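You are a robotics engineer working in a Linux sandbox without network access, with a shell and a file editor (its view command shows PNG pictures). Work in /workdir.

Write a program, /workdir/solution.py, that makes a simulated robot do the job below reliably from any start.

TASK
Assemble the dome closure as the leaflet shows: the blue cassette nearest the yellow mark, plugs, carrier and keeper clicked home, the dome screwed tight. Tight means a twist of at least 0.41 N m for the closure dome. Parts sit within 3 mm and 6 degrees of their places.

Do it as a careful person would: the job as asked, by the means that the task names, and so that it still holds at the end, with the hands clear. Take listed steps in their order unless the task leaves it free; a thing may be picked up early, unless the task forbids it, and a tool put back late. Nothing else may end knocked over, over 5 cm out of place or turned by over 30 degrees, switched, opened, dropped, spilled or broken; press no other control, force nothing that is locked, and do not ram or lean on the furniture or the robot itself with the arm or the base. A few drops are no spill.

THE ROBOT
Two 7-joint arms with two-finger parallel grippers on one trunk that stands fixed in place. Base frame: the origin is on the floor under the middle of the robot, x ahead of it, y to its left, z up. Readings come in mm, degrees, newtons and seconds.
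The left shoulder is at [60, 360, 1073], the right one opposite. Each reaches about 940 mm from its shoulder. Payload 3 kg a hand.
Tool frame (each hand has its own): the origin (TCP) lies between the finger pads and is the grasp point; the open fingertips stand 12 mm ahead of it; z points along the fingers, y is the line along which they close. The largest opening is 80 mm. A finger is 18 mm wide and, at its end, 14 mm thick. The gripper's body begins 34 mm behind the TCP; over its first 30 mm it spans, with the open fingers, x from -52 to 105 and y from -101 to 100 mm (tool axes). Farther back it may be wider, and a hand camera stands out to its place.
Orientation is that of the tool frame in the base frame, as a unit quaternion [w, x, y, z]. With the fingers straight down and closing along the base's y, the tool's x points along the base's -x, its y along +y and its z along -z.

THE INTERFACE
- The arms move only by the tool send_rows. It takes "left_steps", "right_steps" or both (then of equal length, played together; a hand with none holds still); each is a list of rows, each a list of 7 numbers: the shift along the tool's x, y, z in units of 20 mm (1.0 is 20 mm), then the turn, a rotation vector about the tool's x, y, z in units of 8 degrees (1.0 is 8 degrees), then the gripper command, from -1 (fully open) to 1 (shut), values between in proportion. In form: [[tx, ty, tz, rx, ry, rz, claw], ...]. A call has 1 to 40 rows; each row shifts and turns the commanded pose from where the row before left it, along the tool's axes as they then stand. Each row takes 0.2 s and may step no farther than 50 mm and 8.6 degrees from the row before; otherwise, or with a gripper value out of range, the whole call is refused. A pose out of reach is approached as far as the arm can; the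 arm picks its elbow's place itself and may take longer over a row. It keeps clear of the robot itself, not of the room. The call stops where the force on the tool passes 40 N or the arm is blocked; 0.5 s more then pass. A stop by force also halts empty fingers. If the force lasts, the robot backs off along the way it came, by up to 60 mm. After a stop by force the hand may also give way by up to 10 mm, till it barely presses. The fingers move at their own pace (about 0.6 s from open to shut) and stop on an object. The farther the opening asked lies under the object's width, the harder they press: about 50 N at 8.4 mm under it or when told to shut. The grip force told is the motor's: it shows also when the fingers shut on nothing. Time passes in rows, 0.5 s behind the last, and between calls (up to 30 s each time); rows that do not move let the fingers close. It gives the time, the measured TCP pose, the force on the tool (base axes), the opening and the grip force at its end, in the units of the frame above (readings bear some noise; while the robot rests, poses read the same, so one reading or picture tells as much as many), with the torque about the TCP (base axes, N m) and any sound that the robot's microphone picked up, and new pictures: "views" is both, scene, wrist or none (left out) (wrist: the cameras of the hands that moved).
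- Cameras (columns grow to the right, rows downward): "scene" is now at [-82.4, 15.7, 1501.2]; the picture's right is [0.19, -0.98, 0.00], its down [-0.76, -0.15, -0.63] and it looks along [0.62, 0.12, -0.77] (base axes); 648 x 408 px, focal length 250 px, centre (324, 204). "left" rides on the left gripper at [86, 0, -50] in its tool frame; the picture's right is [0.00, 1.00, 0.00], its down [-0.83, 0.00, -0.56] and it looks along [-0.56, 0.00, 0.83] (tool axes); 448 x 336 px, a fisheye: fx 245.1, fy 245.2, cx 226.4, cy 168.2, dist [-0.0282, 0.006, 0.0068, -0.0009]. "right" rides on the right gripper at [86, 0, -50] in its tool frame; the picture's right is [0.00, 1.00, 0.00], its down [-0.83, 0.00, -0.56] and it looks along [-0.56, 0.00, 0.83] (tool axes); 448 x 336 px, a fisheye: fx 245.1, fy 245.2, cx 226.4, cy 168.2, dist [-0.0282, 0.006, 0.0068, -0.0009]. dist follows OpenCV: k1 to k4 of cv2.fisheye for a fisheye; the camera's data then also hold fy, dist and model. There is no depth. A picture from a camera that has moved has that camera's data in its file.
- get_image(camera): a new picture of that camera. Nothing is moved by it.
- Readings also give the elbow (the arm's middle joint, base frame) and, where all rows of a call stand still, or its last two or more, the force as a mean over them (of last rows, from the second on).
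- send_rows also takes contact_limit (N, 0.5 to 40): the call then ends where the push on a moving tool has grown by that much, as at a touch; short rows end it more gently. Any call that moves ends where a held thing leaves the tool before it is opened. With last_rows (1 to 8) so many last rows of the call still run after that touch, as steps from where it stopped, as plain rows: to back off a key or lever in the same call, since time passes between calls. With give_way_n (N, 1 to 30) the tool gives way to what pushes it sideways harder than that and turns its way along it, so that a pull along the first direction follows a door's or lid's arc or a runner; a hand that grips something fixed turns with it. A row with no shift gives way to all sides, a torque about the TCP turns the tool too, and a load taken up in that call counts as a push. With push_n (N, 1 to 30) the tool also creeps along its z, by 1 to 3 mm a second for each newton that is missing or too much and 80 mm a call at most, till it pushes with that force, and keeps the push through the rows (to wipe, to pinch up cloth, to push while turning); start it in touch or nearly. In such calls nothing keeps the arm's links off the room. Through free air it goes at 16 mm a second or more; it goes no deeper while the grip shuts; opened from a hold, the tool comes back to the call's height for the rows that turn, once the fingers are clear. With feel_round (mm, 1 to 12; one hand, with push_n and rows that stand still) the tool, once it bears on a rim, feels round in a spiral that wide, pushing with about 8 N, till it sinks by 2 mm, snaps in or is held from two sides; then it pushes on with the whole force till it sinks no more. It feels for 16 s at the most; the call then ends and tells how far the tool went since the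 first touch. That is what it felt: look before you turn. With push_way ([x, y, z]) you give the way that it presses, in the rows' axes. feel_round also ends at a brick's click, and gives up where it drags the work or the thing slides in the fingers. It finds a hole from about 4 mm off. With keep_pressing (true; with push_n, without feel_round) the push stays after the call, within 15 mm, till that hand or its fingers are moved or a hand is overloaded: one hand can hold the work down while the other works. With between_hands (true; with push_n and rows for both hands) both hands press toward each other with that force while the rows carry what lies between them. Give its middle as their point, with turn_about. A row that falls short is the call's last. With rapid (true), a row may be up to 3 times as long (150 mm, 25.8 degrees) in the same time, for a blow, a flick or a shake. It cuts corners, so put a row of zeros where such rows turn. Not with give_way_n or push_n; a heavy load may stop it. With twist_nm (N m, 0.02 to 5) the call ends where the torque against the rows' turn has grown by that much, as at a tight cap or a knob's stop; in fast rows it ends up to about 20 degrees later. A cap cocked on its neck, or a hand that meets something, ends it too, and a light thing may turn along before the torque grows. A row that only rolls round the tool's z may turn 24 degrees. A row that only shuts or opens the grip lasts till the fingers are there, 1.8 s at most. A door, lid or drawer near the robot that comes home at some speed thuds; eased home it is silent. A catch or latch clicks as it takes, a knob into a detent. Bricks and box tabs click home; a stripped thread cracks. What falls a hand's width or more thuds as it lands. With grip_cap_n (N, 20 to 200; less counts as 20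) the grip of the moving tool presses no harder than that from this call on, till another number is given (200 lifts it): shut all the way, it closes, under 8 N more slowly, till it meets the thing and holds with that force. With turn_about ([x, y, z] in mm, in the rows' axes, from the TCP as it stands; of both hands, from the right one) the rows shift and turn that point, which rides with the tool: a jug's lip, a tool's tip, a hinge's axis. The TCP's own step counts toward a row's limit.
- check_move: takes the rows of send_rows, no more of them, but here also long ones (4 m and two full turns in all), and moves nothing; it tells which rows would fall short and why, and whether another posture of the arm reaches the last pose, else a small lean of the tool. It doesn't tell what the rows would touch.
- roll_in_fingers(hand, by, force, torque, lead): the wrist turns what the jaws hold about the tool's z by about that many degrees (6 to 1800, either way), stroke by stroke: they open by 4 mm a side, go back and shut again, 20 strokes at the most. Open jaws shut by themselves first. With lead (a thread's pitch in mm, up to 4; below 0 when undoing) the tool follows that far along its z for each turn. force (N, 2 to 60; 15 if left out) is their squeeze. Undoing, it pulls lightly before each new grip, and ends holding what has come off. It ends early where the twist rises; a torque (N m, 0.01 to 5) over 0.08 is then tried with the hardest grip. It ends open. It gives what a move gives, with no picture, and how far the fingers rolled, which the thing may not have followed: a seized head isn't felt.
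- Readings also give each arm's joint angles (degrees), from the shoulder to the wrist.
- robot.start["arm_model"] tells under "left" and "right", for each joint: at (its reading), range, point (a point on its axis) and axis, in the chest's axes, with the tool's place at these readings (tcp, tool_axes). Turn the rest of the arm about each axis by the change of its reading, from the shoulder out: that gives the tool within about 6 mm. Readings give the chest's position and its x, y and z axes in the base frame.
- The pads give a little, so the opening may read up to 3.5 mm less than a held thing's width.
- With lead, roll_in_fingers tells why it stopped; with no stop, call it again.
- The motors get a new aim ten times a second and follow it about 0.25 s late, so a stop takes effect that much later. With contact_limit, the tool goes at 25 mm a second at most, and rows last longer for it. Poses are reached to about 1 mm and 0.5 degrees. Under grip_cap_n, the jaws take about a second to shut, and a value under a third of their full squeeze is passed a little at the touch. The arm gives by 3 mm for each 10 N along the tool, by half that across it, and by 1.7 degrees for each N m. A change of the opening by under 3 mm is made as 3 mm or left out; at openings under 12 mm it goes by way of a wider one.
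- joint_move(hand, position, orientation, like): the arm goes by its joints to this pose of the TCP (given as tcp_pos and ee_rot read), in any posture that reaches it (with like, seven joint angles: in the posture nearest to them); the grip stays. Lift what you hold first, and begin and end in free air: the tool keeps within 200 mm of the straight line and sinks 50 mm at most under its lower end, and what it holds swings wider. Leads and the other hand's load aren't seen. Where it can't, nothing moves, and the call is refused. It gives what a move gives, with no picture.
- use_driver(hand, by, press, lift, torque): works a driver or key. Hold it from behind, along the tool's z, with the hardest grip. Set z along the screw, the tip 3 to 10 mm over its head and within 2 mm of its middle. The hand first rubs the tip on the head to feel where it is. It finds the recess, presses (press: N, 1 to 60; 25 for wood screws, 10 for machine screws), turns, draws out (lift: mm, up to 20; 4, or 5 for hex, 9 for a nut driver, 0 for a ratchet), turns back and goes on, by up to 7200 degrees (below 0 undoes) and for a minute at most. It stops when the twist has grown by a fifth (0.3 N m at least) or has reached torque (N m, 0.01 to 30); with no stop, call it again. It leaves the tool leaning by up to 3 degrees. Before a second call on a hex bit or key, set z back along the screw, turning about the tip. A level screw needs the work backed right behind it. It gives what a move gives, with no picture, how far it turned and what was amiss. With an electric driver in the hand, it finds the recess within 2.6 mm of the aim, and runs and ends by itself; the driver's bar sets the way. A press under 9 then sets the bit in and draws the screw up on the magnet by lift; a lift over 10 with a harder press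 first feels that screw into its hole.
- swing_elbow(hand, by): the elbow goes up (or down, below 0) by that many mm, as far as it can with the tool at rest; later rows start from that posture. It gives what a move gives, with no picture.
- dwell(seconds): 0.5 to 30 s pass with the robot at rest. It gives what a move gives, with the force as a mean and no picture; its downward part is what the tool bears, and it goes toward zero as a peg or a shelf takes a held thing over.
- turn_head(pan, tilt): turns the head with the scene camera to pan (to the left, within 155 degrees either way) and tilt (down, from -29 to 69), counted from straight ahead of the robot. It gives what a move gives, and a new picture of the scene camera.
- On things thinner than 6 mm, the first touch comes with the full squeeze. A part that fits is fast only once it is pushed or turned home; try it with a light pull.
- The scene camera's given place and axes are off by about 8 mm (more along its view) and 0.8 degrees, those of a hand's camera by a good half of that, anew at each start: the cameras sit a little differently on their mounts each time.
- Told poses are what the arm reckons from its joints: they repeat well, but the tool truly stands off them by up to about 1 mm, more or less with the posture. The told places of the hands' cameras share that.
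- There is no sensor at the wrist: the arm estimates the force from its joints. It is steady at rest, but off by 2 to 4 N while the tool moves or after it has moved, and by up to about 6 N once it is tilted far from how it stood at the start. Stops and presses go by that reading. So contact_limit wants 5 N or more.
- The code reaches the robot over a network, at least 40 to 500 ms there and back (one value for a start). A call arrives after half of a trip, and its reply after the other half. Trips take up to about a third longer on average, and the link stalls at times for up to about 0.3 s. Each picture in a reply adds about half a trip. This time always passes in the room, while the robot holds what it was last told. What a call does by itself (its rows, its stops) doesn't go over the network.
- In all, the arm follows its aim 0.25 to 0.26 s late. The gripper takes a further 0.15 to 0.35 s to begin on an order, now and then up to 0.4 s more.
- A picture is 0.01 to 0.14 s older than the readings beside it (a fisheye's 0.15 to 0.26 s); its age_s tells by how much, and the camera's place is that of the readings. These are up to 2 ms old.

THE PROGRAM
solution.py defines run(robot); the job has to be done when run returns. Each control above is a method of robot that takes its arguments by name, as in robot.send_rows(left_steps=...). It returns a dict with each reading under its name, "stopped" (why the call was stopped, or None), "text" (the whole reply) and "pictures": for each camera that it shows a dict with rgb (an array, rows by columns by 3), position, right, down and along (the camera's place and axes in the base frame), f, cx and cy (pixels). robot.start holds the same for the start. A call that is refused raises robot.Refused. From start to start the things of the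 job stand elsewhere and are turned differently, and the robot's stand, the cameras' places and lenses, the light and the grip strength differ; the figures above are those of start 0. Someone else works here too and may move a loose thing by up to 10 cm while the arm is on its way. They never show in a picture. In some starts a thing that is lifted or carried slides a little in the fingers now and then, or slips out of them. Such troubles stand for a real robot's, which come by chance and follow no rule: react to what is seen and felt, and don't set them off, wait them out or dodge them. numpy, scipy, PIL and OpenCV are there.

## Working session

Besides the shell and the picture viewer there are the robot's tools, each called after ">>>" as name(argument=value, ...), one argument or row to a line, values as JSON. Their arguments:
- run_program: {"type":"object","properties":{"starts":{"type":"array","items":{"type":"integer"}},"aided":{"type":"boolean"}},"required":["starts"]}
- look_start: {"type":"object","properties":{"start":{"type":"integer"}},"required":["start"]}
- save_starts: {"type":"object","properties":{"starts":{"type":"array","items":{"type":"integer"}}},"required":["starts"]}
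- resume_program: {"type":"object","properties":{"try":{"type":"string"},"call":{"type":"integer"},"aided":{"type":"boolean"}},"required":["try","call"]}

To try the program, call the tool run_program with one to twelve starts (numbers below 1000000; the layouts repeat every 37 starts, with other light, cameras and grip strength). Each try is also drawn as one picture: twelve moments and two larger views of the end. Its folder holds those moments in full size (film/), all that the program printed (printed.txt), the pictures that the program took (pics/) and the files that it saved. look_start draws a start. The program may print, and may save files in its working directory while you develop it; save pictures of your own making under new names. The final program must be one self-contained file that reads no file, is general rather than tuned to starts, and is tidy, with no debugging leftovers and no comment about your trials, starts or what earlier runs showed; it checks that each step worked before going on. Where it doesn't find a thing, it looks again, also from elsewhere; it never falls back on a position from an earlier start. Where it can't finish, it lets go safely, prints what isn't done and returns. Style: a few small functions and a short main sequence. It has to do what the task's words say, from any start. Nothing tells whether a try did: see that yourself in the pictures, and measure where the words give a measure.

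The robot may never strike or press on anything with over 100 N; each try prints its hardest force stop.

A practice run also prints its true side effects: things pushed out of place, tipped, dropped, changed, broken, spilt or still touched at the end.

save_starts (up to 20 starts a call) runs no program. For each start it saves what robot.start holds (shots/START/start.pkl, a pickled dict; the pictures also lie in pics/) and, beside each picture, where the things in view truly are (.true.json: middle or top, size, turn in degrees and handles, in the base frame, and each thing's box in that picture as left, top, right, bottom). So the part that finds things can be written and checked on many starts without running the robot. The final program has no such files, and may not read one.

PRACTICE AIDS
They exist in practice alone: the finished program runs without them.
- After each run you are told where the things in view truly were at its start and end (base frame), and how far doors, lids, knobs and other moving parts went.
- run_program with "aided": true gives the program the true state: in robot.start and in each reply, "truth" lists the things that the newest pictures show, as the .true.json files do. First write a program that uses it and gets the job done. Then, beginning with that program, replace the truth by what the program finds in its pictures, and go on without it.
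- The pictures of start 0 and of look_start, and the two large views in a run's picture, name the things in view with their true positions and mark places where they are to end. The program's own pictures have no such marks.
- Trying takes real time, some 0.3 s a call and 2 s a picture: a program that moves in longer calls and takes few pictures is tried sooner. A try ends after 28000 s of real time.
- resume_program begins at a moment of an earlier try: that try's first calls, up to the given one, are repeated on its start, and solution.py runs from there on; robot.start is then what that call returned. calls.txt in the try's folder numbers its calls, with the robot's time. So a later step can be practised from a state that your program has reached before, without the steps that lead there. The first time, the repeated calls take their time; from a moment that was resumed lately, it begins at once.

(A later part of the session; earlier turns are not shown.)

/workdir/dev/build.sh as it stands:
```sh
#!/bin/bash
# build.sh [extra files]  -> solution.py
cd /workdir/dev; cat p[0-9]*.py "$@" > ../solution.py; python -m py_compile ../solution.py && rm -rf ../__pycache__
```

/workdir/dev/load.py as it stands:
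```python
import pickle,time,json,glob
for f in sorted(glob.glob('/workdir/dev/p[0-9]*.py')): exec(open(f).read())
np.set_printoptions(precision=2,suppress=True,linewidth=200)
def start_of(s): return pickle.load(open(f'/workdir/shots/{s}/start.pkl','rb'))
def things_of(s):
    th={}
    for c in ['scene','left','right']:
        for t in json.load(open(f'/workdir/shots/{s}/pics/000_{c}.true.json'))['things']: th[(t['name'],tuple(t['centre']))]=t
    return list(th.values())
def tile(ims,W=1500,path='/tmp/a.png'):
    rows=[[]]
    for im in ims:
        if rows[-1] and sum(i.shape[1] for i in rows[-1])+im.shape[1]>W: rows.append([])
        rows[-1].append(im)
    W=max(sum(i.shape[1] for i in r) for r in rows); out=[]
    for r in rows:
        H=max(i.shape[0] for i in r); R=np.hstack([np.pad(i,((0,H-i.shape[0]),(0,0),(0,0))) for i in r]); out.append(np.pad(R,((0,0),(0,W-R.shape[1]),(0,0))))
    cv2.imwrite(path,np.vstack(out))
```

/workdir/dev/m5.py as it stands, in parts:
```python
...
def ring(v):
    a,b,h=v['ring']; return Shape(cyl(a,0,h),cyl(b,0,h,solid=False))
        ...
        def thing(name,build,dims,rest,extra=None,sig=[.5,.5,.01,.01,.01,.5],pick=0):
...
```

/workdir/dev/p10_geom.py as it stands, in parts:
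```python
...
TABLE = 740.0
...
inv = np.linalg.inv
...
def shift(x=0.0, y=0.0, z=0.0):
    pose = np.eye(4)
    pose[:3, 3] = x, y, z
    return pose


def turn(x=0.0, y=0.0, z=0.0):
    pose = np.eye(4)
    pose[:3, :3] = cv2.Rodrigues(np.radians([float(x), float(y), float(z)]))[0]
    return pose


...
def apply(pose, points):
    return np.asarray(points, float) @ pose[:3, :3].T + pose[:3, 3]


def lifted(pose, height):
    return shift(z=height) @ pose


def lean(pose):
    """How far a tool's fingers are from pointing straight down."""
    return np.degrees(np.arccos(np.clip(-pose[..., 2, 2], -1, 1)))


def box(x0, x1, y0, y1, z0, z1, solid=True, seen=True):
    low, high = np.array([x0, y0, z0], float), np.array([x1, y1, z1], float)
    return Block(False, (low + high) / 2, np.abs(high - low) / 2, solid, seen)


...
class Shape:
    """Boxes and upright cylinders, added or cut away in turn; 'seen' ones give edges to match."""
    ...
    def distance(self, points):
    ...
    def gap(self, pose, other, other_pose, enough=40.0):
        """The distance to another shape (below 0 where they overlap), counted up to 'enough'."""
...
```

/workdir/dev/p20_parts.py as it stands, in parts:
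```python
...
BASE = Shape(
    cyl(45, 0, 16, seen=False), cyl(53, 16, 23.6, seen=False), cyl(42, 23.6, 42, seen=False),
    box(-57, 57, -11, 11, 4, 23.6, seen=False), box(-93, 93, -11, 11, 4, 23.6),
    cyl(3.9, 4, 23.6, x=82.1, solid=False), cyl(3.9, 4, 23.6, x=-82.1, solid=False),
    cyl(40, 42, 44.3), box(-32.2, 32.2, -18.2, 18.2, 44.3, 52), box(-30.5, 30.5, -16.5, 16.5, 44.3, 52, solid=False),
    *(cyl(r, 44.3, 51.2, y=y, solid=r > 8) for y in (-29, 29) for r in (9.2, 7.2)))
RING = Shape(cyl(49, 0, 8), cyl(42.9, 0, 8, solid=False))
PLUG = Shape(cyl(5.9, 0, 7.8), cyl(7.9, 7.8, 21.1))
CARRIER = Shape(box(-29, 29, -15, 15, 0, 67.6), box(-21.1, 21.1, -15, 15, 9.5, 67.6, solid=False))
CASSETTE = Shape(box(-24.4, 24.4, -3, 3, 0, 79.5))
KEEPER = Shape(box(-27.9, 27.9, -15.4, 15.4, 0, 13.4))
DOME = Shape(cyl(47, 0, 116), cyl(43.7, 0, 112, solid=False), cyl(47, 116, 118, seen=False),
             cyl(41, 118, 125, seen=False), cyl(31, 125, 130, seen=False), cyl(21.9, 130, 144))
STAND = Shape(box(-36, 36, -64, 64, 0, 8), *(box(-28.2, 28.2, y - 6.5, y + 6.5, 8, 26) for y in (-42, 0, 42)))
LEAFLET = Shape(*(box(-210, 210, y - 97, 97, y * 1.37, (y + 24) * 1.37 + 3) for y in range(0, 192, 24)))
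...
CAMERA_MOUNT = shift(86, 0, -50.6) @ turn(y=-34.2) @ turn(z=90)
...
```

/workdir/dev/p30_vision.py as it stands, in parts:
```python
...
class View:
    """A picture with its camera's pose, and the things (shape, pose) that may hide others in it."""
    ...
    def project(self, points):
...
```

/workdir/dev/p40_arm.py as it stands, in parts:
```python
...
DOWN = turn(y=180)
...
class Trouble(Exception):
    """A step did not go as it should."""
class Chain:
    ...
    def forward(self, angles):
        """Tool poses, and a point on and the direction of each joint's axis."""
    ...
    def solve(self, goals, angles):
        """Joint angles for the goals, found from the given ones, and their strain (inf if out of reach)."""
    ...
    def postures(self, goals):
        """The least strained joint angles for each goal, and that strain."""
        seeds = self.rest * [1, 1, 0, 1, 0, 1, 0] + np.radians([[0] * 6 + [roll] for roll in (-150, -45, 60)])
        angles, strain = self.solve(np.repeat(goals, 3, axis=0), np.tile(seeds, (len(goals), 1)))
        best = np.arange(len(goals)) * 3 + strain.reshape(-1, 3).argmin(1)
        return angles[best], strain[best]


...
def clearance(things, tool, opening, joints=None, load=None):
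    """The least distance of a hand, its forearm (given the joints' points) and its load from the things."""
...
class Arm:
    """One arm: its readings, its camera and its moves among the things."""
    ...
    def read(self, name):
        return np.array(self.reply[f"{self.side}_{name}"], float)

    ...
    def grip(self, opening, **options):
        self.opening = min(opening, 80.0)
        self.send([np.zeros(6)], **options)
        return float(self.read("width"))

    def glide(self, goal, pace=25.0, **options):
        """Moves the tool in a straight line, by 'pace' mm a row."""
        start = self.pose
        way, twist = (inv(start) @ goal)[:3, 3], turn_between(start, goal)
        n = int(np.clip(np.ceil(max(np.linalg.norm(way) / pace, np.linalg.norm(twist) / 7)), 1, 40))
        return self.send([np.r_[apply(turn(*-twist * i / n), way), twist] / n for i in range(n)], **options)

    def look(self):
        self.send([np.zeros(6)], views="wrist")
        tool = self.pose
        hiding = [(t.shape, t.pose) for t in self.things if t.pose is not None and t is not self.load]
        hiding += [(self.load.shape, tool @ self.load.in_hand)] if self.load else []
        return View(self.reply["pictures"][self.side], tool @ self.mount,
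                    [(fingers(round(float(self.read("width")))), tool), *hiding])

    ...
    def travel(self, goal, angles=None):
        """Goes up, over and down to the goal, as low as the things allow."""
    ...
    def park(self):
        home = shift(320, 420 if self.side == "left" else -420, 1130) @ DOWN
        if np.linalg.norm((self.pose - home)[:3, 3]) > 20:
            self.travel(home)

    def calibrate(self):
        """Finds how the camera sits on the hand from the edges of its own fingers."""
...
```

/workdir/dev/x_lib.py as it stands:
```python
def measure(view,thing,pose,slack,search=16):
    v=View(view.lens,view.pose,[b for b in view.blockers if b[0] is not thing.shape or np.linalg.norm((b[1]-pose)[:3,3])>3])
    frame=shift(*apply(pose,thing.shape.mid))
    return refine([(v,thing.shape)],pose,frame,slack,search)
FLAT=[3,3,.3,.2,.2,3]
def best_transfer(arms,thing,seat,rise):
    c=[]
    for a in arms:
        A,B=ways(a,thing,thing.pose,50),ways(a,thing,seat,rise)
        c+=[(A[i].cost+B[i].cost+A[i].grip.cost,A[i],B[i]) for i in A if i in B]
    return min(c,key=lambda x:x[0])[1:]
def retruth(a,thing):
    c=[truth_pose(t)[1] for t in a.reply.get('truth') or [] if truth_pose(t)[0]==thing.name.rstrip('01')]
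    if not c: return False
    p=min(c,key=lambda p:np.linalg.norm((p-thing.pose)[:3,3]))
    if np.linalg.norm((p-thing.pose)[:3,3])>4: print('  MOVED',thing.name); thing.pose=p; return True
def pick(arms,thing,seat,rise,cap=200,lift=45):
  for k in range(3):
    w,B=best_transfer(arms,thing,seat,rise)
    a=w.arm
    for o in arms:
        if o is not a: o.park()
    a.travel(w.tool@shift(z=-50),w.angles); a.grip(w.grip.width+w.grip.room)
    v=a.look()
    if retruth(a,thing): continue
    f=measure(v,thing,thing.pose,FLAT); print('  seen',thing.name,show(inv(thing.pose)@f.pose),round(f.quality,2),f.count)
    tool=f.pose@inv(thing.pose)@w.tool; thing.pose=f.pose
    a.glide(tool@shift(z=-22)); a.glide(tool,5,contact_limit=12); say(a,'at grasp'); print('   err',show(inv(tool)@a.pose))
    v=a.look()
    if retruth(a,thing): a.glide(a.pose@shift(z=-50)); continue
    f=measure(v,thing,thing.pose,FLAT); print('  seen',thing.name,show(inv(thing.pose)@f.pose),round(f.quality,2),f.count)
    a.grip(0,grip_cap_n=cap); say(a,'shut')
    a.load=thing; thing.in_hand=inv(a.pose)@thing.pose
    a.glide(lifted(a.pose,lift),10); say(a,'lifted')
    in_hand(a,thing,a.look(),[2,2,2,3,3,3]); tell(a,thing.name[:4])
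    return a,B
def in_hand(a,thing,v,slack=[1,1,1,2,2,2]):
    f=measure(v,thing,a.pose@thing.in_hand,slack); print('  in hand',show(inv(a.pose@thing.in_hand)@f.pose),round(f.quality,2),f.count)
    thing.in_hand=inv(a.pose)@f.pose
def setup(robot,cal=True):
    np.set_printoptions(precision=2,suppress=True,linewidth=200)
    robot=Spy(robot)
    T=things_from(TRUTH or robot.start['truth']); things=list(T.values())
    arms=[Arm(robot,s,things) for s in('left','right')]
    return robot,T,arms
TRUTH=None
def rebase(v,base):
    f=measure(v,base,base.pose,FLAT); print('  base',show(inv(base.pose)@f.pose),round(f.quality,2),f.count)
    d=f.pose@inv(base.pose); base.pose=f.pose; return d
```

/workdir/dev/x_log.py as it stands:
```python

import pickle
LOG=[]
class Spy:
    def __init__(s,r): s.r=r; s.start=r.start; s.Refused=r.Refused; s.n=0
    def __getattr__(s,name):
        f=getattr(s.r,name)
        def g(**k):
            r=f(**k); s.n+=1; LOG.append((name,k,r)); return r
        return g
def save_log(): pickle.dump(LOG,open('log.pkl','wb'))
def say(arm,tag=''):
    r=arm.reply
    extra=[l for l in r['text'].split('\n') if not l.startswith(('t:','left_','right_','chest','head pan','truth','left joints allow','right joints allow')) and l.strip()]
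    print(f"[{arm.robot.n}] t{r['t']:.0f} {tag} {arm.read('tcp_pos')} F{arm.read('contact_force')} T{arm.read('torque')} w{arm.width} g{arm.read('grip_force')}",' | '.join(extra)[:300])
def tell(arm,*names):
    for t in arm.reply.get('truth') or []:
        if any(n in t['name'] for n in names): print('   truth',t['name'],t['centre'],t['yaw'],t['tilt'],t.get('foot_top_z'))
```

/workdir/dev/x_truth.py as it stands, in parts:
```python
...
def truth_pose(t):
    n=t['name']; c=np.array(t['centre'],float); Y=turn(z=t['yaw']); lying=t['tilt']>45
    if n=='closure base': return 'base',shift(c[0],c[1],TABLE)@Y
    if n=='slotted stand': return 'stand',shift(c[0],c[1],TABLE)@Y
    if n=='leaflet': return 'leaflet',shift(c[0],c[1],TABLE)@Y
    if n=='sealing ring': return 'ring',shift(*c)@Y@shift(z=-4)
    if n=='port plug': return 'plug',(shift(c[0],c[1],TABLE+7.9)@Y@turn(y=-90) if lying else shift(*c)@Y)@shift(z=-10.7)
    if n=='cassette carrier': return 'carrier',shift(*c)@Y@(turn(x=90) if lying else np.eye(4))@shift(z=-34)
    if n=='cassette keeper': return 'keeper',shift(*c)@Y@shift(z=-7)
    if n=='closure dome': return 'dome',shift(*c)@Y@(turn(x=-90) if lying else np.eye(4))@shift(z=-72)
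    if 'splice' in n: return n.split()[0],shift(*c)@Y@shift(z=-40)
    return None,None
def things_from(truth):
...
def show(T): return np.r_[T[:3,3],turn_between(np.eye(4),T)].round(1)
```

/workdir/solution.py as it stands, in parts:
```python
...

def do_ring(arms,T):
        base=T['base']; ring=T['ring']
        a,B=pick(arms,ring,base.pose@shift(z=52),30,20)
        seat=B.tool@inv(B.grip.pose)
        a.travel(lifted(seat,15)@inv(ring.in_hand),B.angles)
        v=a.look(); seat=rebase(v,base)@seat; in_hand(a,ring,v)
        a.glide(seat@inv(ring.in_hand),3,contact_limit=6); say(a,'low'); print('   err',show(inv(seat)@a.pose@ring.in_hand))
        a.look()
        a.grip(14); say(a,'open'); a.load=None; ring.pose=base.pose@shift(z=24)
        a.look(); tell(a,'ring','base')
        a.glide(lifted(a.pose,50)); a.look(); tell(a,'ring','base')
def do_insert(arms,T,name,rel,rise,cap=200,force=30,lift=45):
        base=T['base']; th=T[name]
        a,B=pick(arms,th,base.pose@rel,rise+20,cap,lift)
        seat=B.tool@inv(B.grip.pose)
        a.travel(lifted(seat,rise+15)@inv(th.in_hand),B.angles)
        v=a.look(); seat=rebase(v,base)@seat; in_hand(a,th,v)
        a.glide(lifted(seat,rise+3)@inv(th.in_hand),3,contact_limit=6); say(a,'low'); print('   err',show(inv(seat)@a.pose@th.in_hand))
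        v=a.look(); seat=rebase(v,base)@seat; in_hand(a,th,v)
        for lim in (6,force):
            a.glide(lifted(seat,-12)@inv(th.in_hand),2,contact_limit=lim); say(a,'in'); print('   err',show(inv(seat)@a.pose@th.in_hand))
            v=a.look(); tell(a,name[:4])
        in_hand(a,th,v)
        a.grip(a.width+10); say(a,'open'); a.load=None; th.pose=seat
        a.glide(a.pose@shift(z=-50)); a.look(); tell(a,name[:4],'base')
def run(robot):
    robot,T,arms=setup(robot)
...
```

View /workdir/runs/010_start4/film.png

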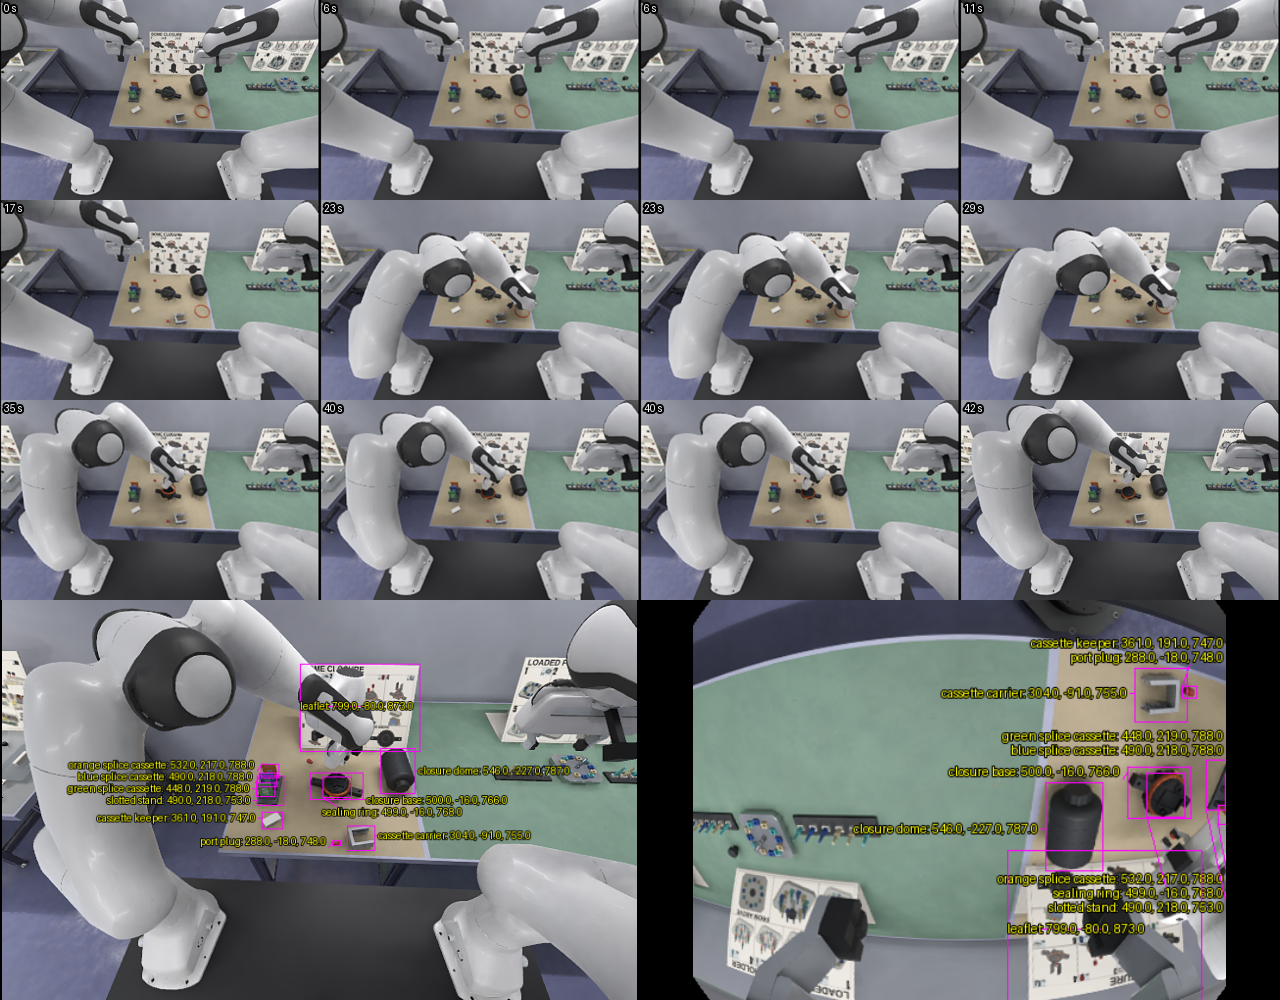

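```bash
cd /workdir/dev && cat > t4.py <<'E'
exec(open('/workdir/dev/load.py').read()); exec(open('x_truth.py').read())
def campose(pic):
    T=shift(*pic['position']); T[:3,:3]=Rotation.from_matrix(np.array([pic['right'],pic['down'],pic['along']]).T).as_matrix(); return T
ims=[]
for s,cam in ((4,'scene'),(4,'right'),(16,'scene'),(0,'right'),(22,'scene'),(19,'scene')):
    st=start_of(s); T=things_from(things_of(s))
    if 'leaflet' not in T: continue
    pic=st['pictures'][cam]; v=View(pic,campose(pic)); sc=2
    im=cv2.resize(pic['rgb'][...,::-1],None,fx=sc,fy=sc,interpolation=cv2.INTER_CUBIC)
    for top,col in ((0,(0,0,255)),(40,(0,255,0)),(97,(255,0,0))):
        for x in (-210,210):
            for p in ([x,-97,0],[x,top,265],[x,97,0]):
                u=(v.project(apply(T['leaflet'].pose,[p]))[0]+.5)*sc
                cv2.circle(im,(int(u[0]),int(u[1])),3,col,-1)
    if cam=='scene':
        u=(v.project(apply(T['leaflet'].pose,[[0,0,130]]))[0]*sc).astype(int); im=im[max(u[1]-180,0):u[1]+180,max(u[0]-240,0):u[0]+240]
    ims.append(im)
tile(ims,1500)
E
python t4.py
```

```text
(no output)
```

View /tmp/a.png

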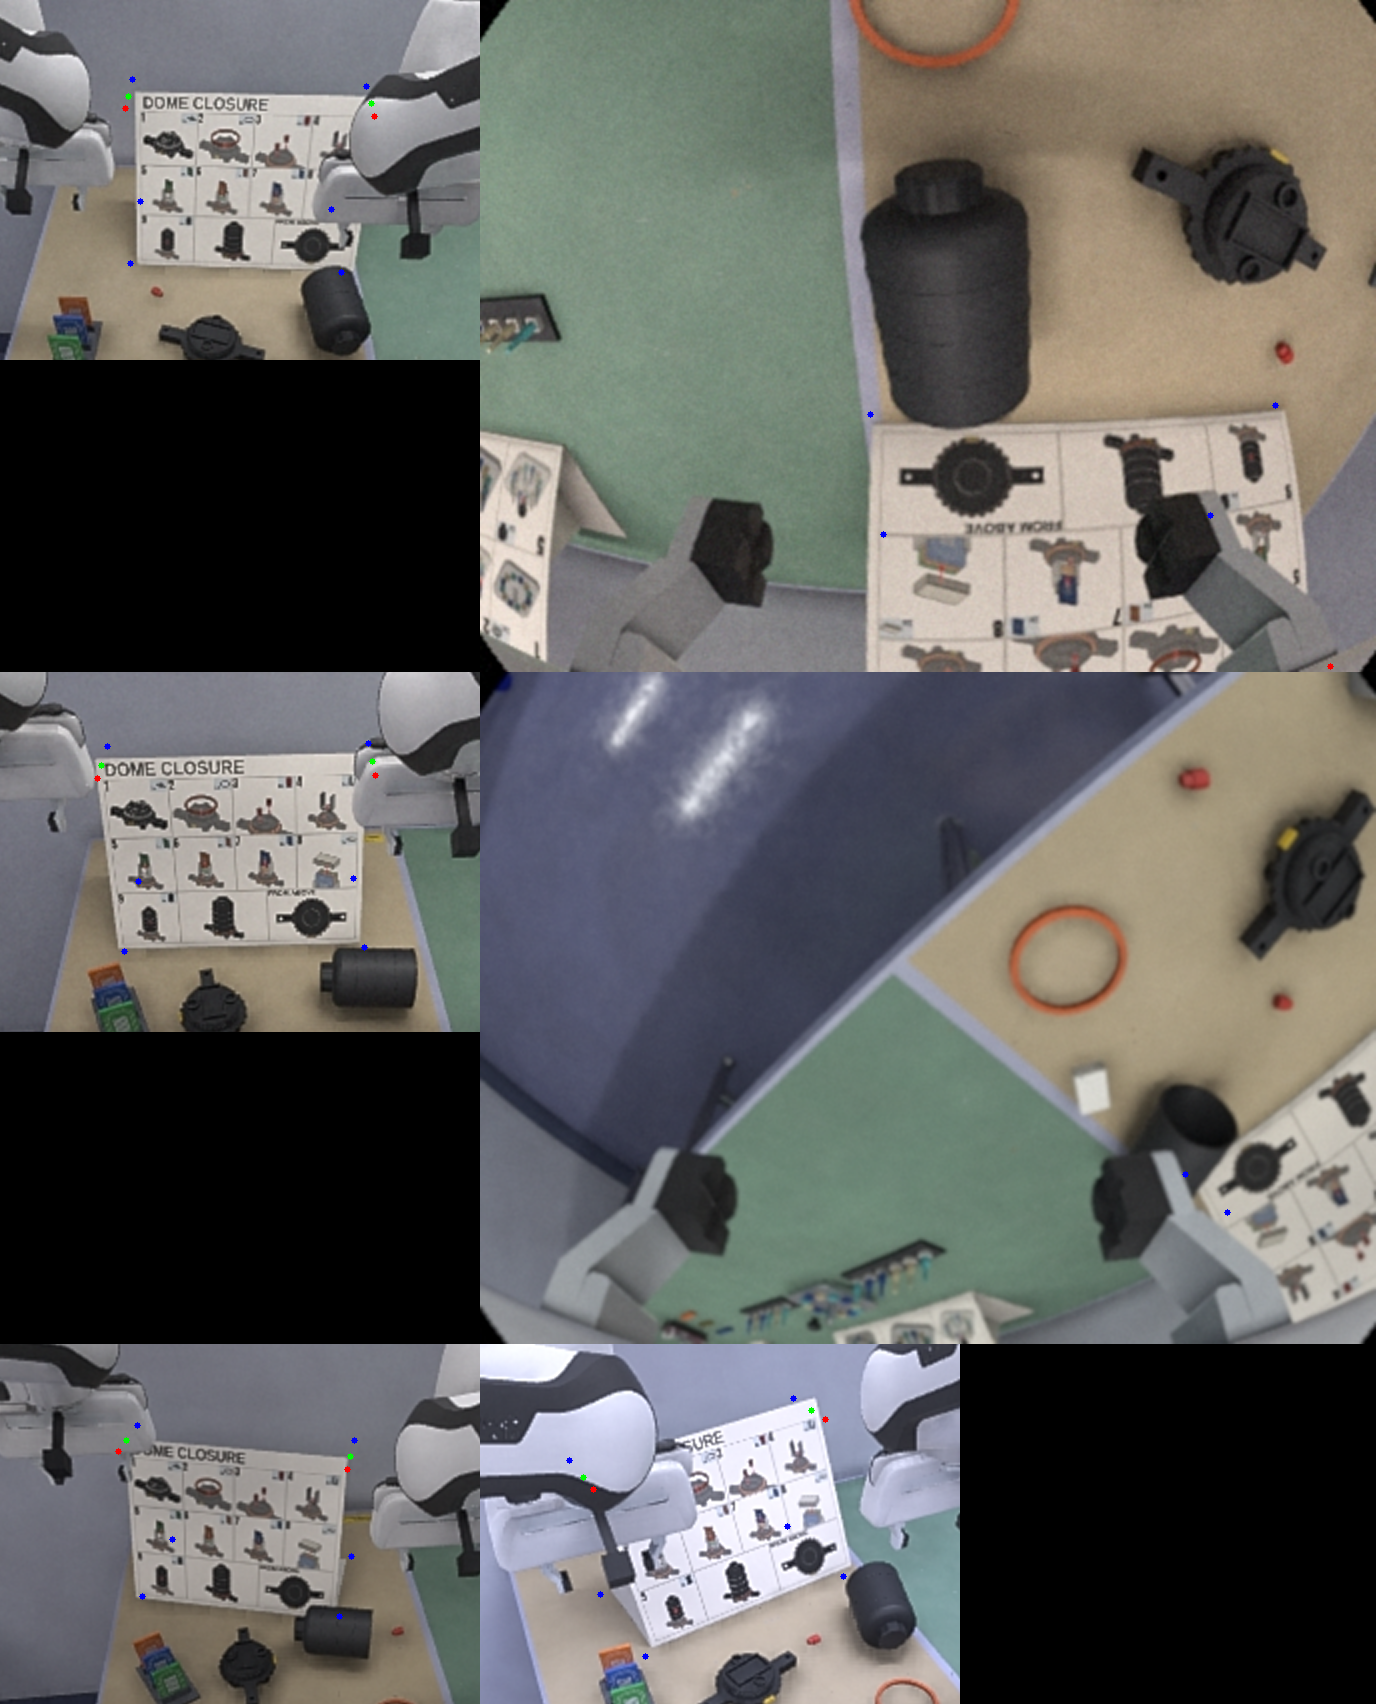

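```bash
cd /workdir/dev && python - <<'E'
import re
s=open('p20_parts.py').read()
s=re.sub(r'LEAFLET = .*\n','LEAFLET = Shape(box(-210, 210, 0, 2, 0, 303), box(-210, 210, 2, 80, 40, 290, seen=False))\n',s)
open('p20_parts.py','w').write(s)
s=open('x_truth.py').read()
s=s.replace("return 'leaflet',shift(c[0],c[1],TABLE)@Y","return 'leaflet',shift(c[0],c[1],TABLE)@Y@shift(y=-97)@turn(x=-29.5)")
open('x_truth.py','w').write(s)
E
cat > p50_plan.py <<'E'


# ---------------------------------------------------------------- ways to hold and move a part

Grip = namedtuple("Grip", "pose width opening cost")     # the pose is the tool's, in the part's frame
Kind = namedtuple("Kind", "shape rests spins grips entry", defaults=((0,), (), 0))
Way = namedtuple("Way", "cost arm grip tool angles")
Move = namedtuple("Move", "cost pick goal")


def grips(frame, width, opening, pitches, cost=0.0):
    """Grips that close along the frame's y, pitched about it; below 0 the camera is on the lower side."""
    return [Grip(frame @ turn(y=pitch) @ DOWN, width, opening, cost + abs(pitch) / 500) for pitch in pitches]


UPRIGHT, ACROSS, ENDWISE = np.eye(4), turn(z=90), turn(x=-90)
ROUND, TWO_WAY = range(0, 360, 15), (0, 180)
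KINDS = {
    "base": Kind(BASE, [UPRIGHT]),
    "stand": Kind(STAND, [UPRIGHT]),
    "leaflet": Kind(LEAFLET, [turn(x=-29.5)]),
    "ring": Kind(RING, [UPRIGHT], ROUND, grips(shift(0, 46, 13.7), 6, 26, [0]) +
                 grips(shift(0, 46, 16), 6, 26, [25], 0.5), 0),
    "plug": Kind(PLUG, [shift(z=7.9) @ turn(y=90)], ROUND, grips(shift(z=19.5), 15.8, 32, [-45, 0]) +
                 grips(shift(z=14.5), 15.8, 32, [-65, -90, 90, 115, 135]) +
                 grips(shift(z=10.5) @ ENDWISE, 21.3, 38, [0], 0.3), 8),
    "carrier": Kind(CARRIER, [shift(z=15) @ turn(x=90)], TWO_WAY, grips(shift(z=57) @ ACROSS, 58, 76, [-45, 0]) +
                    grips(shift(z=30) @ ACROSS, 58, 76, [-65, -90, 90, 115, 135]) +
                    [g for side in TWO_WAY for g in grips(shift(0, 6, 4.8) @ ENDWISE @ turn(z=side), 9.5, 26, [0, 30], 0.3)], 8),
    "cassette": Kind(CASSETTE, [shift(z=3) @ turn(x=90)], TWO_WAY,
                     [g for y in (-6, 6) for g in grips(shift(0, y, 76) @ ACROSS, 49, 64, [0])], 58),
    "keeper": Kind(KEEPER, [UPRIGHT], TWO_WAY, grips(shift(z=13.7), 31, 48, [0, 20, 40]) +
                   grips(shift(z=13.7) @ ACROSS, 56, 74, [0, 20, 40], 0.1), 12),
    "dome": Kind(DOME, [UPRIGHT, shift(z=47) @ turn(y=90)], ROUND, grips(shift(z=143.7), 44, 62, [0]) +
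                 grips(shift(z=146.5), 44, 62, [-25, -45, -65]) + grips(shift(-8, 0, 141), 44, 62, [-90], 0.3) +
                 grips(shift(0, 45.3, 0), 4, 24, [135], 0.5), 125),
}


class Thing:
    def __init__(self, name, kind):
        self.name, self.kind, self.shape = name, KINDS[kind], KINDS[kind].shape
        self.pose = self.in_hand = None


def off_table(tool, opening):
    """The tool pose, raised as far as its fingertips need."""
    corners = list(product((-9, 9), (-opening / 2 - 14, opening / 2 + 14), [12.2]))
    return lifted(tool, max(TABLE + 1.5 - apply(tool, corners)[:, 2].min(), 0))


def best_way(arm, thing, grip, tools, opening, rise):
    """Of these tool poses, the one that the arm can come to and leave most easily; None if none."""
    tools = np.array([off_table(t, opening) for t in tools if lean(t) < 92 and abs(t[2, 1]) < 0.15])
    if not len(tools):
        return None
    angles, strain = arm.chain.postures(tools)
    if np.isfinite(strain).any():
        near = np.concatenate([tools @ shift(z=-50), lifted(tools, rise)])
        strain = np.maximum(strain, arm.chain.solve(near, np.tile(angles, (2, 1)))[1].reshape(2, -1).max(0))
    others, best = [t for t in arm.things if t is not thing], None
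    for k in np.argsort(strain)[:np.isfinite(strain).sum()]:
        if best and best.cost < strain[k] + 0.1:
            break
        tool, joints = tools[k], arm.chain.forward(angles[k:k + 1])[1][0]
        room = clearance(others, tool, opening, joints)
        for pose in (tool @ shift(z=-25), tool @ shift(z=-50), lifted(tool, 40)):
            room = min(room, clearance(others, pose, opening)) if room > 0 else room
        cost = strain[k] + 2 / (1 + max(room, 0))
        if room > 0 and (not best or cost < best.cost):
            best = Way(cost, arm, grip, tool, angles[k])
    return best


def pickups(arms, thing, pose):
    """The ways to take hold of the thing where it has this pose."""
    found = (best_way(arm, thing, g, [pose @ turn(z=s) @ g.pose for s in thing.kind.spins], g.opening, 40)
             for arm in arms for g in thing.kind.grips)
    return sorted(filter(None, found), key=lambda way: way.cost + way.grip.cost)


def placing(arm, thing, grip, in_hand, goal):
    """The best way to set the thing at the goal, in any of its like turns."""
    tools = [goal @ turn(z=s) @ inv(in_hand) for s in thing.kind.spins]
    return best_way(arm, thing, grip, tools, grip.width + 8, thing.kind.entry + 20 if goal[2, 3] > TABLE + 5 else 30)


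def cheapest_move(picks, thing, pose, goal):
    best = None
    for pick in picks:
        cost = pick.cost + pick.grip.cost
        if best and best.cost < cost + 0.1:
            break
        place = placing(pick.arm, thing, pick.grip, inv(pick.tool) @ pose, goal)
        if place and (not best or cost + place.cost < best.cost):
            best = Move(cost + place.cost, pick, goal)
    return best


def stages(things, thing, spots):
    """Poses in which to put the thing down for a new grip: roomy and near ones first."""
    others = [t for t in things if t is not thing and t.pose is not None]
    points = np.c_[spots, np.full(len(spots), TABLE + 12)]
    room = np.min([t.shape.distance(apply(inv(t.pose), points)) for t in others], axis=0)
    merit = np.minimum(room - thing.shape.half.max(), 60) - 0.2 * np.linalg.norm(spots - [520, 0], axis=1)
    for _ in range(5):
        x, y = spots[merit.argmax()]
        merit[np.linalg.norm(spots - [x, y], axis=1) < 70] = -np.inf
        for rest, yaw in product(thing.kind.rests, (0, 45, -45, 90, -90, 180)):
            centred = shift(*-apply(rest, thing.shape.mid)[:2]) @ rest
            top = np.degrees(np.arctan2(rest[1, 2], rest[0, 2]))
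            pose = shift(x, y, TABLE) @ turn(z=180 - top + yaw) @ centred
            if all(thing.shape.gap(pose, t.shape, t.pose, 12) >= 12 for t in others):
                yield pose


def plan(arms, thing, seat, spots):
    """The next move for the thing: to its seat, or else to where it can be taken better."""
    picks = pickups(arms, thing, thing.pose)
    if not picks:
        raise Trouble(f"no way to take the {thing.name}")
    best = cheapest_move(picks, thing, thing.pose, seat)
    makeshift = None
    for tried, stage in enumerate(stages(arms[0].things, thing, spots)):
        if best and best.cost < 3 + tried / 3:
            break
        first = cheapest_move(picks, thing, thing.pose, stage)
        second = first and cheapest_move(pickups(arms, thing, stage), thing, stage, seat)
        makeshift = makeshift or first
        if second and (not best or first.cost + second.cost + 0.5 < best.cost):
            best = first._replace(cost=first.cost + second.cost + 0.5)
    if not (best or makeshift):
        raise Trouble(f"no way to move the {thing.name}")
    return best or makeshift
E
cat > t3.py <<'E'
exec(open('/workdir/dev/load.py').read()); exec(open('x_truth.py').read())
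import sys
class R: pass
SEATS=[('ring',shift(z=52)),('plug0',shift(0,29,43.4)),('plug1',shift(0,-29,43.4)),('carrier',shift(z=44.3)),('green',shift(0,9,53.8)),('orange',shift(0,0,53.8)),('blue',shift(0,-9,53.8)),('keeper',shift(z=122)),('dome',shift(z=40))]
def hull_spots(T):
    P=np.array([apply(t.pose,t.shape.mid)[:2] for n,t in T.items() if n!='leaflet'],np.float32)
    H=cv2.convexHull(P)
    return np.array([(x,y) for x in range(250,950,20) for y in range(-600,600,20) if cv2.pointPolygonTest(H,(x,y),True)>=0],float)
if __name__=='__main__':
  for s in eval(sys.argv[1]):
    r=R(); r.start=start_of(s)
    T=things_from(things_of(s)); things=list(T.values())
    arms=[Arm(r,x,things) for x in('left','right')]
    spots=hull_spots(T); out=[]; t0=time.time()
    for n,rel in SEATS:
        if n not in T: continue
        th=T[n]; seat=T['base'].pose@rel; txt=n[:2]+':'
        for k in range(4):
            try: m=plan(arms,th,seat,spots)
            except Trouble as e: txt+='XX '+str(e); break
            txt+=f"{m.pick.arm.side[0]}{[i for i,g in enumerate(th.kind.grips) if g is m.pick.grip][0]}({m.cost:.1f})"
            th.pose=m.goal
            if m.goal is seat: break
        else: txt+='XX'
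        th.pose=seat if n!='ring' else T['base'].pose@shift(z=24); out.append(txt)
    print(s,f'{time.time()-t0:.0f}s',' '.join(out),flush=True)
E
export OMP_NUM_THREADS=1 OPENBLAS_NUM_THREADS=1; (timeout 550 python t3.py "range(0,37,2)" > /tmp/p0.txt 2>&1 &  timeout 550 python t3.py "range(1,37,2)" > /tmp/p1.txt 2>&1; wait); cat /tmp/p0.txt /tmp/p1.txt | sort -n
```

```text
0 13s ri:r0(0.7) pl:l7(2.5)l0(1.5) pl:l4(1.0) ca:r9(1.8)l0(0.7) gr:r0(0.5) or:l0(0.9) bl:l1(1.0) ke:l2(0.6) do:r5(2.9)r4(0.8)
1 16s ri:r0(0.7) pl:l7(2.9)l0(1.5) pl:l7(4.4)r0(2.0) ca:r9(2.3)l0(0.7) gr:r0(0.5) or:r0(0.6) bl:r0(0.6) ke:l1(0.4) do:r3(0.6)
2 13s ri:r0(0.8) pl:l5(3.2)r0(2.2) pl:r0(1.1) ca:r0(0.6) gr:r0(0.5) or:l1(0.6) bl:r0(0.6) ke:l2(1.0) do:r5(2.3)r2(0.3)
3 13s ri:r0(0.8) pl:r0(1.5) pl:l5(3.4)l0(2.4) ca:r10(2.6)r0(1.1) gr:r0(0.5) or:r1(0.6) bl:r1(0.6) ke:r0(0.4) do:l2(0.4)
4 15s ri:l0(0.8) pl:r7(2.5)l0(1.3) pl:l4(1.7) ca:l0(0.6) gr:r1(0.5) or:r1(0.6) bl:r1(0.6) ke:r0(0.4) do:l2(0.3)
5 9s ri:r0(0.8) pl:l3(3.3)r0(2.2) pl:l4(1.2) ca:r0(2.1) gr:r0(0.4) or:l1(0.6) bl:r0(0.5) ke:r0(0.5) do:XX no way to take the dome
6 7s ri:r0(0.8) pl:l0(1.0) pl:r0(3.7) ca:l0(0.7) gr:r0(0.5) or:l1(0.6) bl:r0(0.6) ke:r0(0.4) do:XX no way to take the dome
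7 7s ri:r0(0.8) pl:r0(1.0) pl:r4(1.2) ca:r0(0.6) gr:r0(0.5) or:l1(1.7) bl:r0(0.7) ke:r2(0.8) do:r3(0.7)
8 9s ri:l0(0.8) pl:l4(1.5) pl:l0(1.6) ca:l4(1.6)r0(0.6) gr:l0(0.6) or:l0(0.6) bl:l0(0.6) ke:r0(0.6) do:XX no way to take the dome
9 14s ri:r0(0.7) pl:l2(3.5)l0(2.1) pl:l4(2.1)r0(1.1) ca:l5(1.9)r0(0.9) gr:r0(0.5) or:r0(0.6) bl:r0(0.5) ke:r0(0.5) do:l1(0.8)
10 24s ri:r0(0.8) pl:l7(3.8)r0(2.3) pl:l7(3.0)r0(1.1) ca:l2(2.9)r0(0.9) gr:r0(0.6) or:l1(0.6) bl:l1(0.6) ke:r0(0.4) do:r5(2.6)r4(0.9)
11 40s ri:r0(0.8) pl:l2(2.3)l0(1.3) pl:l7(2.7)r0(1.5) ca:l0(0.5) gr:r0(0.5) or:r0(0.6) bl:r0(0.5) ke:l0(0.4) do:r5(2.1)r2(0.3)
12 14s ri:r0(0.8) pl:l5(3.0)r0(1.7) pl:l0(1.3) ca:l3(1.7)l0(0.7) gr:r0(0.5) or:l0(0.6) bl:l0(0.6) ke:r0(0.4) do:r2(0.7)
13 15s ri:r0(0.8) pl:l7(2.0)l0(1.0) pl:r0(1.1) ca:l2(1.6)l0(0.6) gr:r0(0.4) or:r0(0.5) bl:r0(0.5) ke:r1(0.5) do:XX no way to take the dome
14 14s ri:r0(0.8) pl:l7(2.7)r0(1.3) pl:l4(1.6) ca:l0(0.4) gr:l0(0.5) or:l0(0.6) bl:l0(0.6) ke:l0(0.4) do:XX no way to take the dome
15 11s ri:r0(0.9) pl:r0(1.0) pl:r0(2.5) ca:r2(1.6)r0(0.7) gr:l1(0.5) or:l0(0.6) bl:l0(0.6) ke:r2(0.7) do:r3(0.7)
16 30s ri:l0(0.8) pl:l7(3.7)l0(2.1) pl:r5(3.6)r0(2.4) ca:r0(0.7) gr:r1(0.5) or:l0(0.6) bl:r1(0.6) ke:l1(0.4) do:r3(0.3)
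17 25s ri:r0(0.8) pl:l7(4.7)r0(2.9) pl:r6(1.1)l3(2.9)r0(1.8) ca:r0(1.0) gr:r0(0.5) or:l0(0.6) bl:l0(0.6) ke:r0(0.4) do:r2(0.4)
18 13s ri:l0(0.8) pl:l7(2.7)r0(1.7) pl:r7(3.9)r0(2.8) ca:l0(2.3) gr:l1(0.5) or:l0(0.6) bl:l0(0.6) ke:r0(0.4) do:r4(0.9)
19 32s ri:r0(1.3) pl:l3(4.9)l0(3.8) pl:r5(4.1)l0(3.0) ca:l0(1.3) gr:r0(0.5) or:r0(0.6) bl:r0(0.6) ke:l0(0.6) do:r4(1.3)
20 19s ri:r0(0.8) pl:l7(2.4)l0(1.1) pl:r7(2.4)r0(1.1) ca:l0(0.6) gr:l0(0.4) or:l1(0.5) bl:l1(0.5) ke:l0(0.4) do:r3(0.5)
21 10s ri:r0(0.8) pl:l2(2.6)l0(1.7) pl:l0(1.9) ca:r4(1.9)l0(0.8) gr:l0(0.5) or:l0(0.6) bl:l0(0.5) ke:r0(0.4) do:r3(0.4)
22 151s ri:l0(0.8) pl:r0(2.1) pl:r2(3.4)l0(2.2) ca:r5(0.6)l2(0.5)l2(0.5)l2(0.5)XX gr:r1(0.5) or:l1(0.6) bl:r0(0.6) ke:r1(0.4) do:r4(0.8)
23 10s ri:r0(0.7) pl:XX no way to take the plug0 pl:l3(3.2)l0(1.9) ca:r3(2.9)r0(1.9) gr:r0(0.5) or:l0(0.6) bl:r1(0.6) ke:r0(0.5) do:r3(1.1)
24 10s ri:r0(1.0) pl:l4(2.3)l0(1.3) pl:r0(1.3) ca:r0(0.7) gr:l0(0.6) or:l1(0.6) bl:l1(0.6) ke:XX no way to take the keeper do:r5(2.0)r2(0.3)
25 11s ri:r0(0.8) pl:r3(3.1)l0(1.8) pl:l7(2.9)l4(1.1) ca:l0(0.5) gr:r0(0.5) or:l1(0.6) bl:l1(0.6) ke:r0(0.4) do:r1(0.3)
26 16s ri:l0(0.8) pl:r7(4.1)r0(2.5) pl:r0(1.5) ca:l8(3.8)l0(2.2) gr:r1(0.5) or:l1(0.6) bl:r0(0.6) ke:r0(0.5) do:r3(0.5)
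27 11s ri:l0(0.8) pl:l7(3.8)r0(2.1) pl:r4(1.8) ca:r0(0.7) gr:l0(0.4) or:l1(0.5) bl:l1(0.5) ke:l0(0.4) do:r3(0.4)
28 16s ri:r0(0.8) pl:l0(2.1) pl:r7(3.5)r0(2.1) ca:r9(1.6)l0(0.6) gr:r0(0.4) or:r1(0.6) bl:r1(0.5) ke:l1(0.5) do:l2(0.4)
29 15s ri:r0(0.8) pl:r0(1.0) pl:r5(4.6)r0(3.1) ca:l2(2.2)r0(1.2) gr:l0(0.4) or:l0(0.6) bl:l0(0.5) ke:l1(0.5) do:l2(0.4)
30 11s ri:r0(0.8) pl:l4(1.0) pl:l2(2.2)l0(1.1) ca:l8(1.6)l0(0.6) gr:r0(0.5) or:r1(0.6) bl:r1(0.6) ke:r1(0.5) do:l3(0.6)
31 16s ri:r0(0.8) pl:l7(3.5)l0(2.1) pl:l7(3.5)l0(2.1) ca:r3(2.9)l0(1.9) gr:r0(0.5) or:r0(0.6) bl:r0(0.6) ke:l0(0.4) do:r5(3.2)r2(0.3)
32 18s ri:l0(0.8) pl:l0(1.3) pl:l2(2.4)l0(1.5) ca:r0(0.5) gr:r1(0.5) or:l1(0.6) bl:l1(0.6) ke:l1(0.5) do:r3(0.4)
33 6s ri:r0(1.2) pl:l0(1.2) pl:r0(1.6) ca:r0(0.6) gr:l1(0.5) or:l1(0.6) bl:l1(0.6) ke:l0(0.4) do:XX no way to take the dome
34 24s ri:r0(0.8) pl:r2(4.5)r0(3.5) pl:r4(3.2)l0(2.1) ca:l0(1.9) gr:l1(0.6) or:l1(0.8) bl:r0(0.6) ke:l0(0.5) do:r5(2.1)r1(0.3)
35 15s ri:r0(0.8) pl:l7(3.4)r0(2.2) pl:l7(2.7)r0(1.0) ca:r9(2.4)l0(1.3) gr:l1(0.5) or:l1(0.6) bl:l1(0.5) ke:r0(0.4) do:r5(2.7)l1(0.4)
36 9s ri:r0(0.8) pl:r4(1.3) pl:r2(2.1)l0(1.1) ca:r0(0.5) gr:l1(0.4) or:l0(0.5) bl:l0(0.5) ke:r0(0.5) do:r3(0.9)
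```

```bash
cd /workdir/dev && python - <<'E'
s=open('x_lib.py').read()
a=s.index('def best_transfer'); b=s.index('def retruth')
s=s[:a]+'''def hull_spots(T):
    P=np.array([apply(t.pose,t.shape.mid)[:2] for n,t in T.items() if n!='leaflet'],np.float32)
    H=cv2.convexHull(P)
    return np.array([(x,y) for x in range(250,950,20) for y in range(-600,600,20) if cv2.pointPolygonTest(H,(x,y),True)>=0],float)
'''+s[b:]
a=s.index('def pick('); b=s.index('def in_hand')
s=s[:a]+'''def pick(arms,thing,seat,cap=200,lift=45):
  for k in range(5):
    m=plan(arms,thing,seat,SPOTS); w=m.pick
    a=w.arm; print('PLAN',thing.name,a.side,[i for i,g in enumerate(thing.kind.grips) if g is w.grip],round(m.cost,1),'direct' if m.goal is seat else show(m.goal))
    for o in arms:
        if o is not a: o.park()
    a.travel(w.tool@shift(z=-50),w.angles); a.grip(w.grip.opening)
    v=a.look()
    if retruth(a,thing): continue
    f=measure(v,thing,thing.pose,FLAT); print('  seen',thing.name,show(inv(thing.pose)@f.pose),round(f.quality,2),f.count)
    tool=off_table(f.pose@inv(thing.pose)@w.tool,w.grip.opening); thing.pose=f.pose
    a.glide(tool@shift(z=-22)); a.glide(tool,5,contact_limit=12); say(a,'at grasp'); print('   err',show(inv(tool)@a.pose))
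    v=a.look()
    if retruth(a,thing): a.glide(a.pose@shift(z=-50)); continue
    f=measure(v,thing,thing.pose,FLAT); print('  seen',thing.name,show(inv(thing.pose)@f.pose),round(f.quality,2),f.count)
    a.grip(0,grip_cap_n=cap); say(a,'shut')
    a.load=thing; thing.in_hand=inv(a.pose)@thing.pose
    a.glide(lifted(a.pose,lift),10); say(a,'lifted')
    in_hand(a,thing,a.look(),[2,2,2,3,3,3]); tell(a,thing.name[:4])
    B=placing(a,thing,w.grip,thing.in_hand,m.goal)
    if m.goal is seat: return a,B
    a.travel(lifted(B.tool,25),B.angles); a.glide(lifted(B.tool,-2),3,contact_limit=6); say(a,'staged')
    thing.pose=a.pose@thing.in_hand; a.grip(w.grip.opening); a.load=None; a.glide(a.pose@shift(z=-50)); a.look(); tell(a,thing.name[:4]); print(show(thing.pose))
'''+s[b:]
s=s.replace("    return robot,T,arms","    global SPOTS; SPOTS=hull_spots(T)\n    return robot,T,arms")
s+='''
def do_ring(arms,T):
        base=T['base']; ring=T['ring']
        a,B=pick(arms,ring,base.pose@shift(z=52),20)
        seat=B.tool@ring.in_hand
        a.travel(lifted(B.tool,15),B.angles)
        v=a.look(); seat=rebase(v,base)@seat
        a.glide(seat@inv(ring.in_hand),3,contact_limit=6); say(a,'low'); print('   err',show(inv(seat)@a.pose@ring.in_hand))
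        a.look()
        a.grip(14); say(a,'open'); a.load=None; ring.pose=base.pose@shift(z=24)
        a.glide(lifted(a.pose,50)); a.look(); tell(a,'ring','base')
def do_insert(arms,T,name,rel,cap=200,force=30,lift=45):
        base=T['base']; th=T[name]; rise=th.kind.entry
        a,B=pick(arms,th,base.pose@rel,cap,lift)
        seat=B.tool@th.in_hand
        a.travel(lifted(B.tool,rise+15),B.angles)
        v=a.look(); seat=rebase(v,base)@seat; in_hand(a,th,v)
        a.glide(lifted(seat,rise+3)@inv(th.in_hand),3,contact_limit=6); say(a,'low'); print('   err',show(inv(seat)@a.pose@th.in_hand))
        v=a.look(); seat=rebase(v,base)@seat; in_hand(a,th,v)
        for lim in (6,force):
            a.glide(lifted(seat,-12)@inv(th.in_hand),2,contact_limit=lim); say(a,'in'); print('   err',show(inv(seat)@a.pose@th.in_hand))
            v=a.look(); tell(a,name[:4])
        in_hand(a,th,v)
        a.grip(a.width+10); say(a,'open'); a.load=None; th.pose=seat
        a.glide(a.pose@shift(z=-50)); a.look(); tell(a,name[:4],'base')
'''
open('x_lib.py','w').write(s)
s=open('p50_plan.py').read()
s=s.replace("grips(shift(z=14.5), 15.8, 32, [-65, -90, 90, 115, 135])","grips(shift(z=14.5), 15.8, 32, [-65, -90, 90, 115, 135], 0.2)").replace("lean(t) < 92","lean(t) < (92 if t[2, 3] > TABLE + 120 else 68)")
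open('p50_plan.py','w').write(s)
E
cat > x1.py <<'E'

def run(robot):
    robot,T,arms=setup(robot)
    try:
        for a in arms:
            print('cal',a.calibrate(),show(inv(CAMERA_MOUNT)@a.mount))
        do_ring(arms,T)
        do_insert(arms,T,'plug0',shift(0,29,43.4))
        do_insert(arms,T,'plug1',shift(0,-29,43.4))
        do_insert(arms,T,'carrier',shift(0,0,44.3))
    finally: save_log()
E
./build.sh x_truth.py x_log.py x_lib.py x1.py
```

```text
(no output)
```

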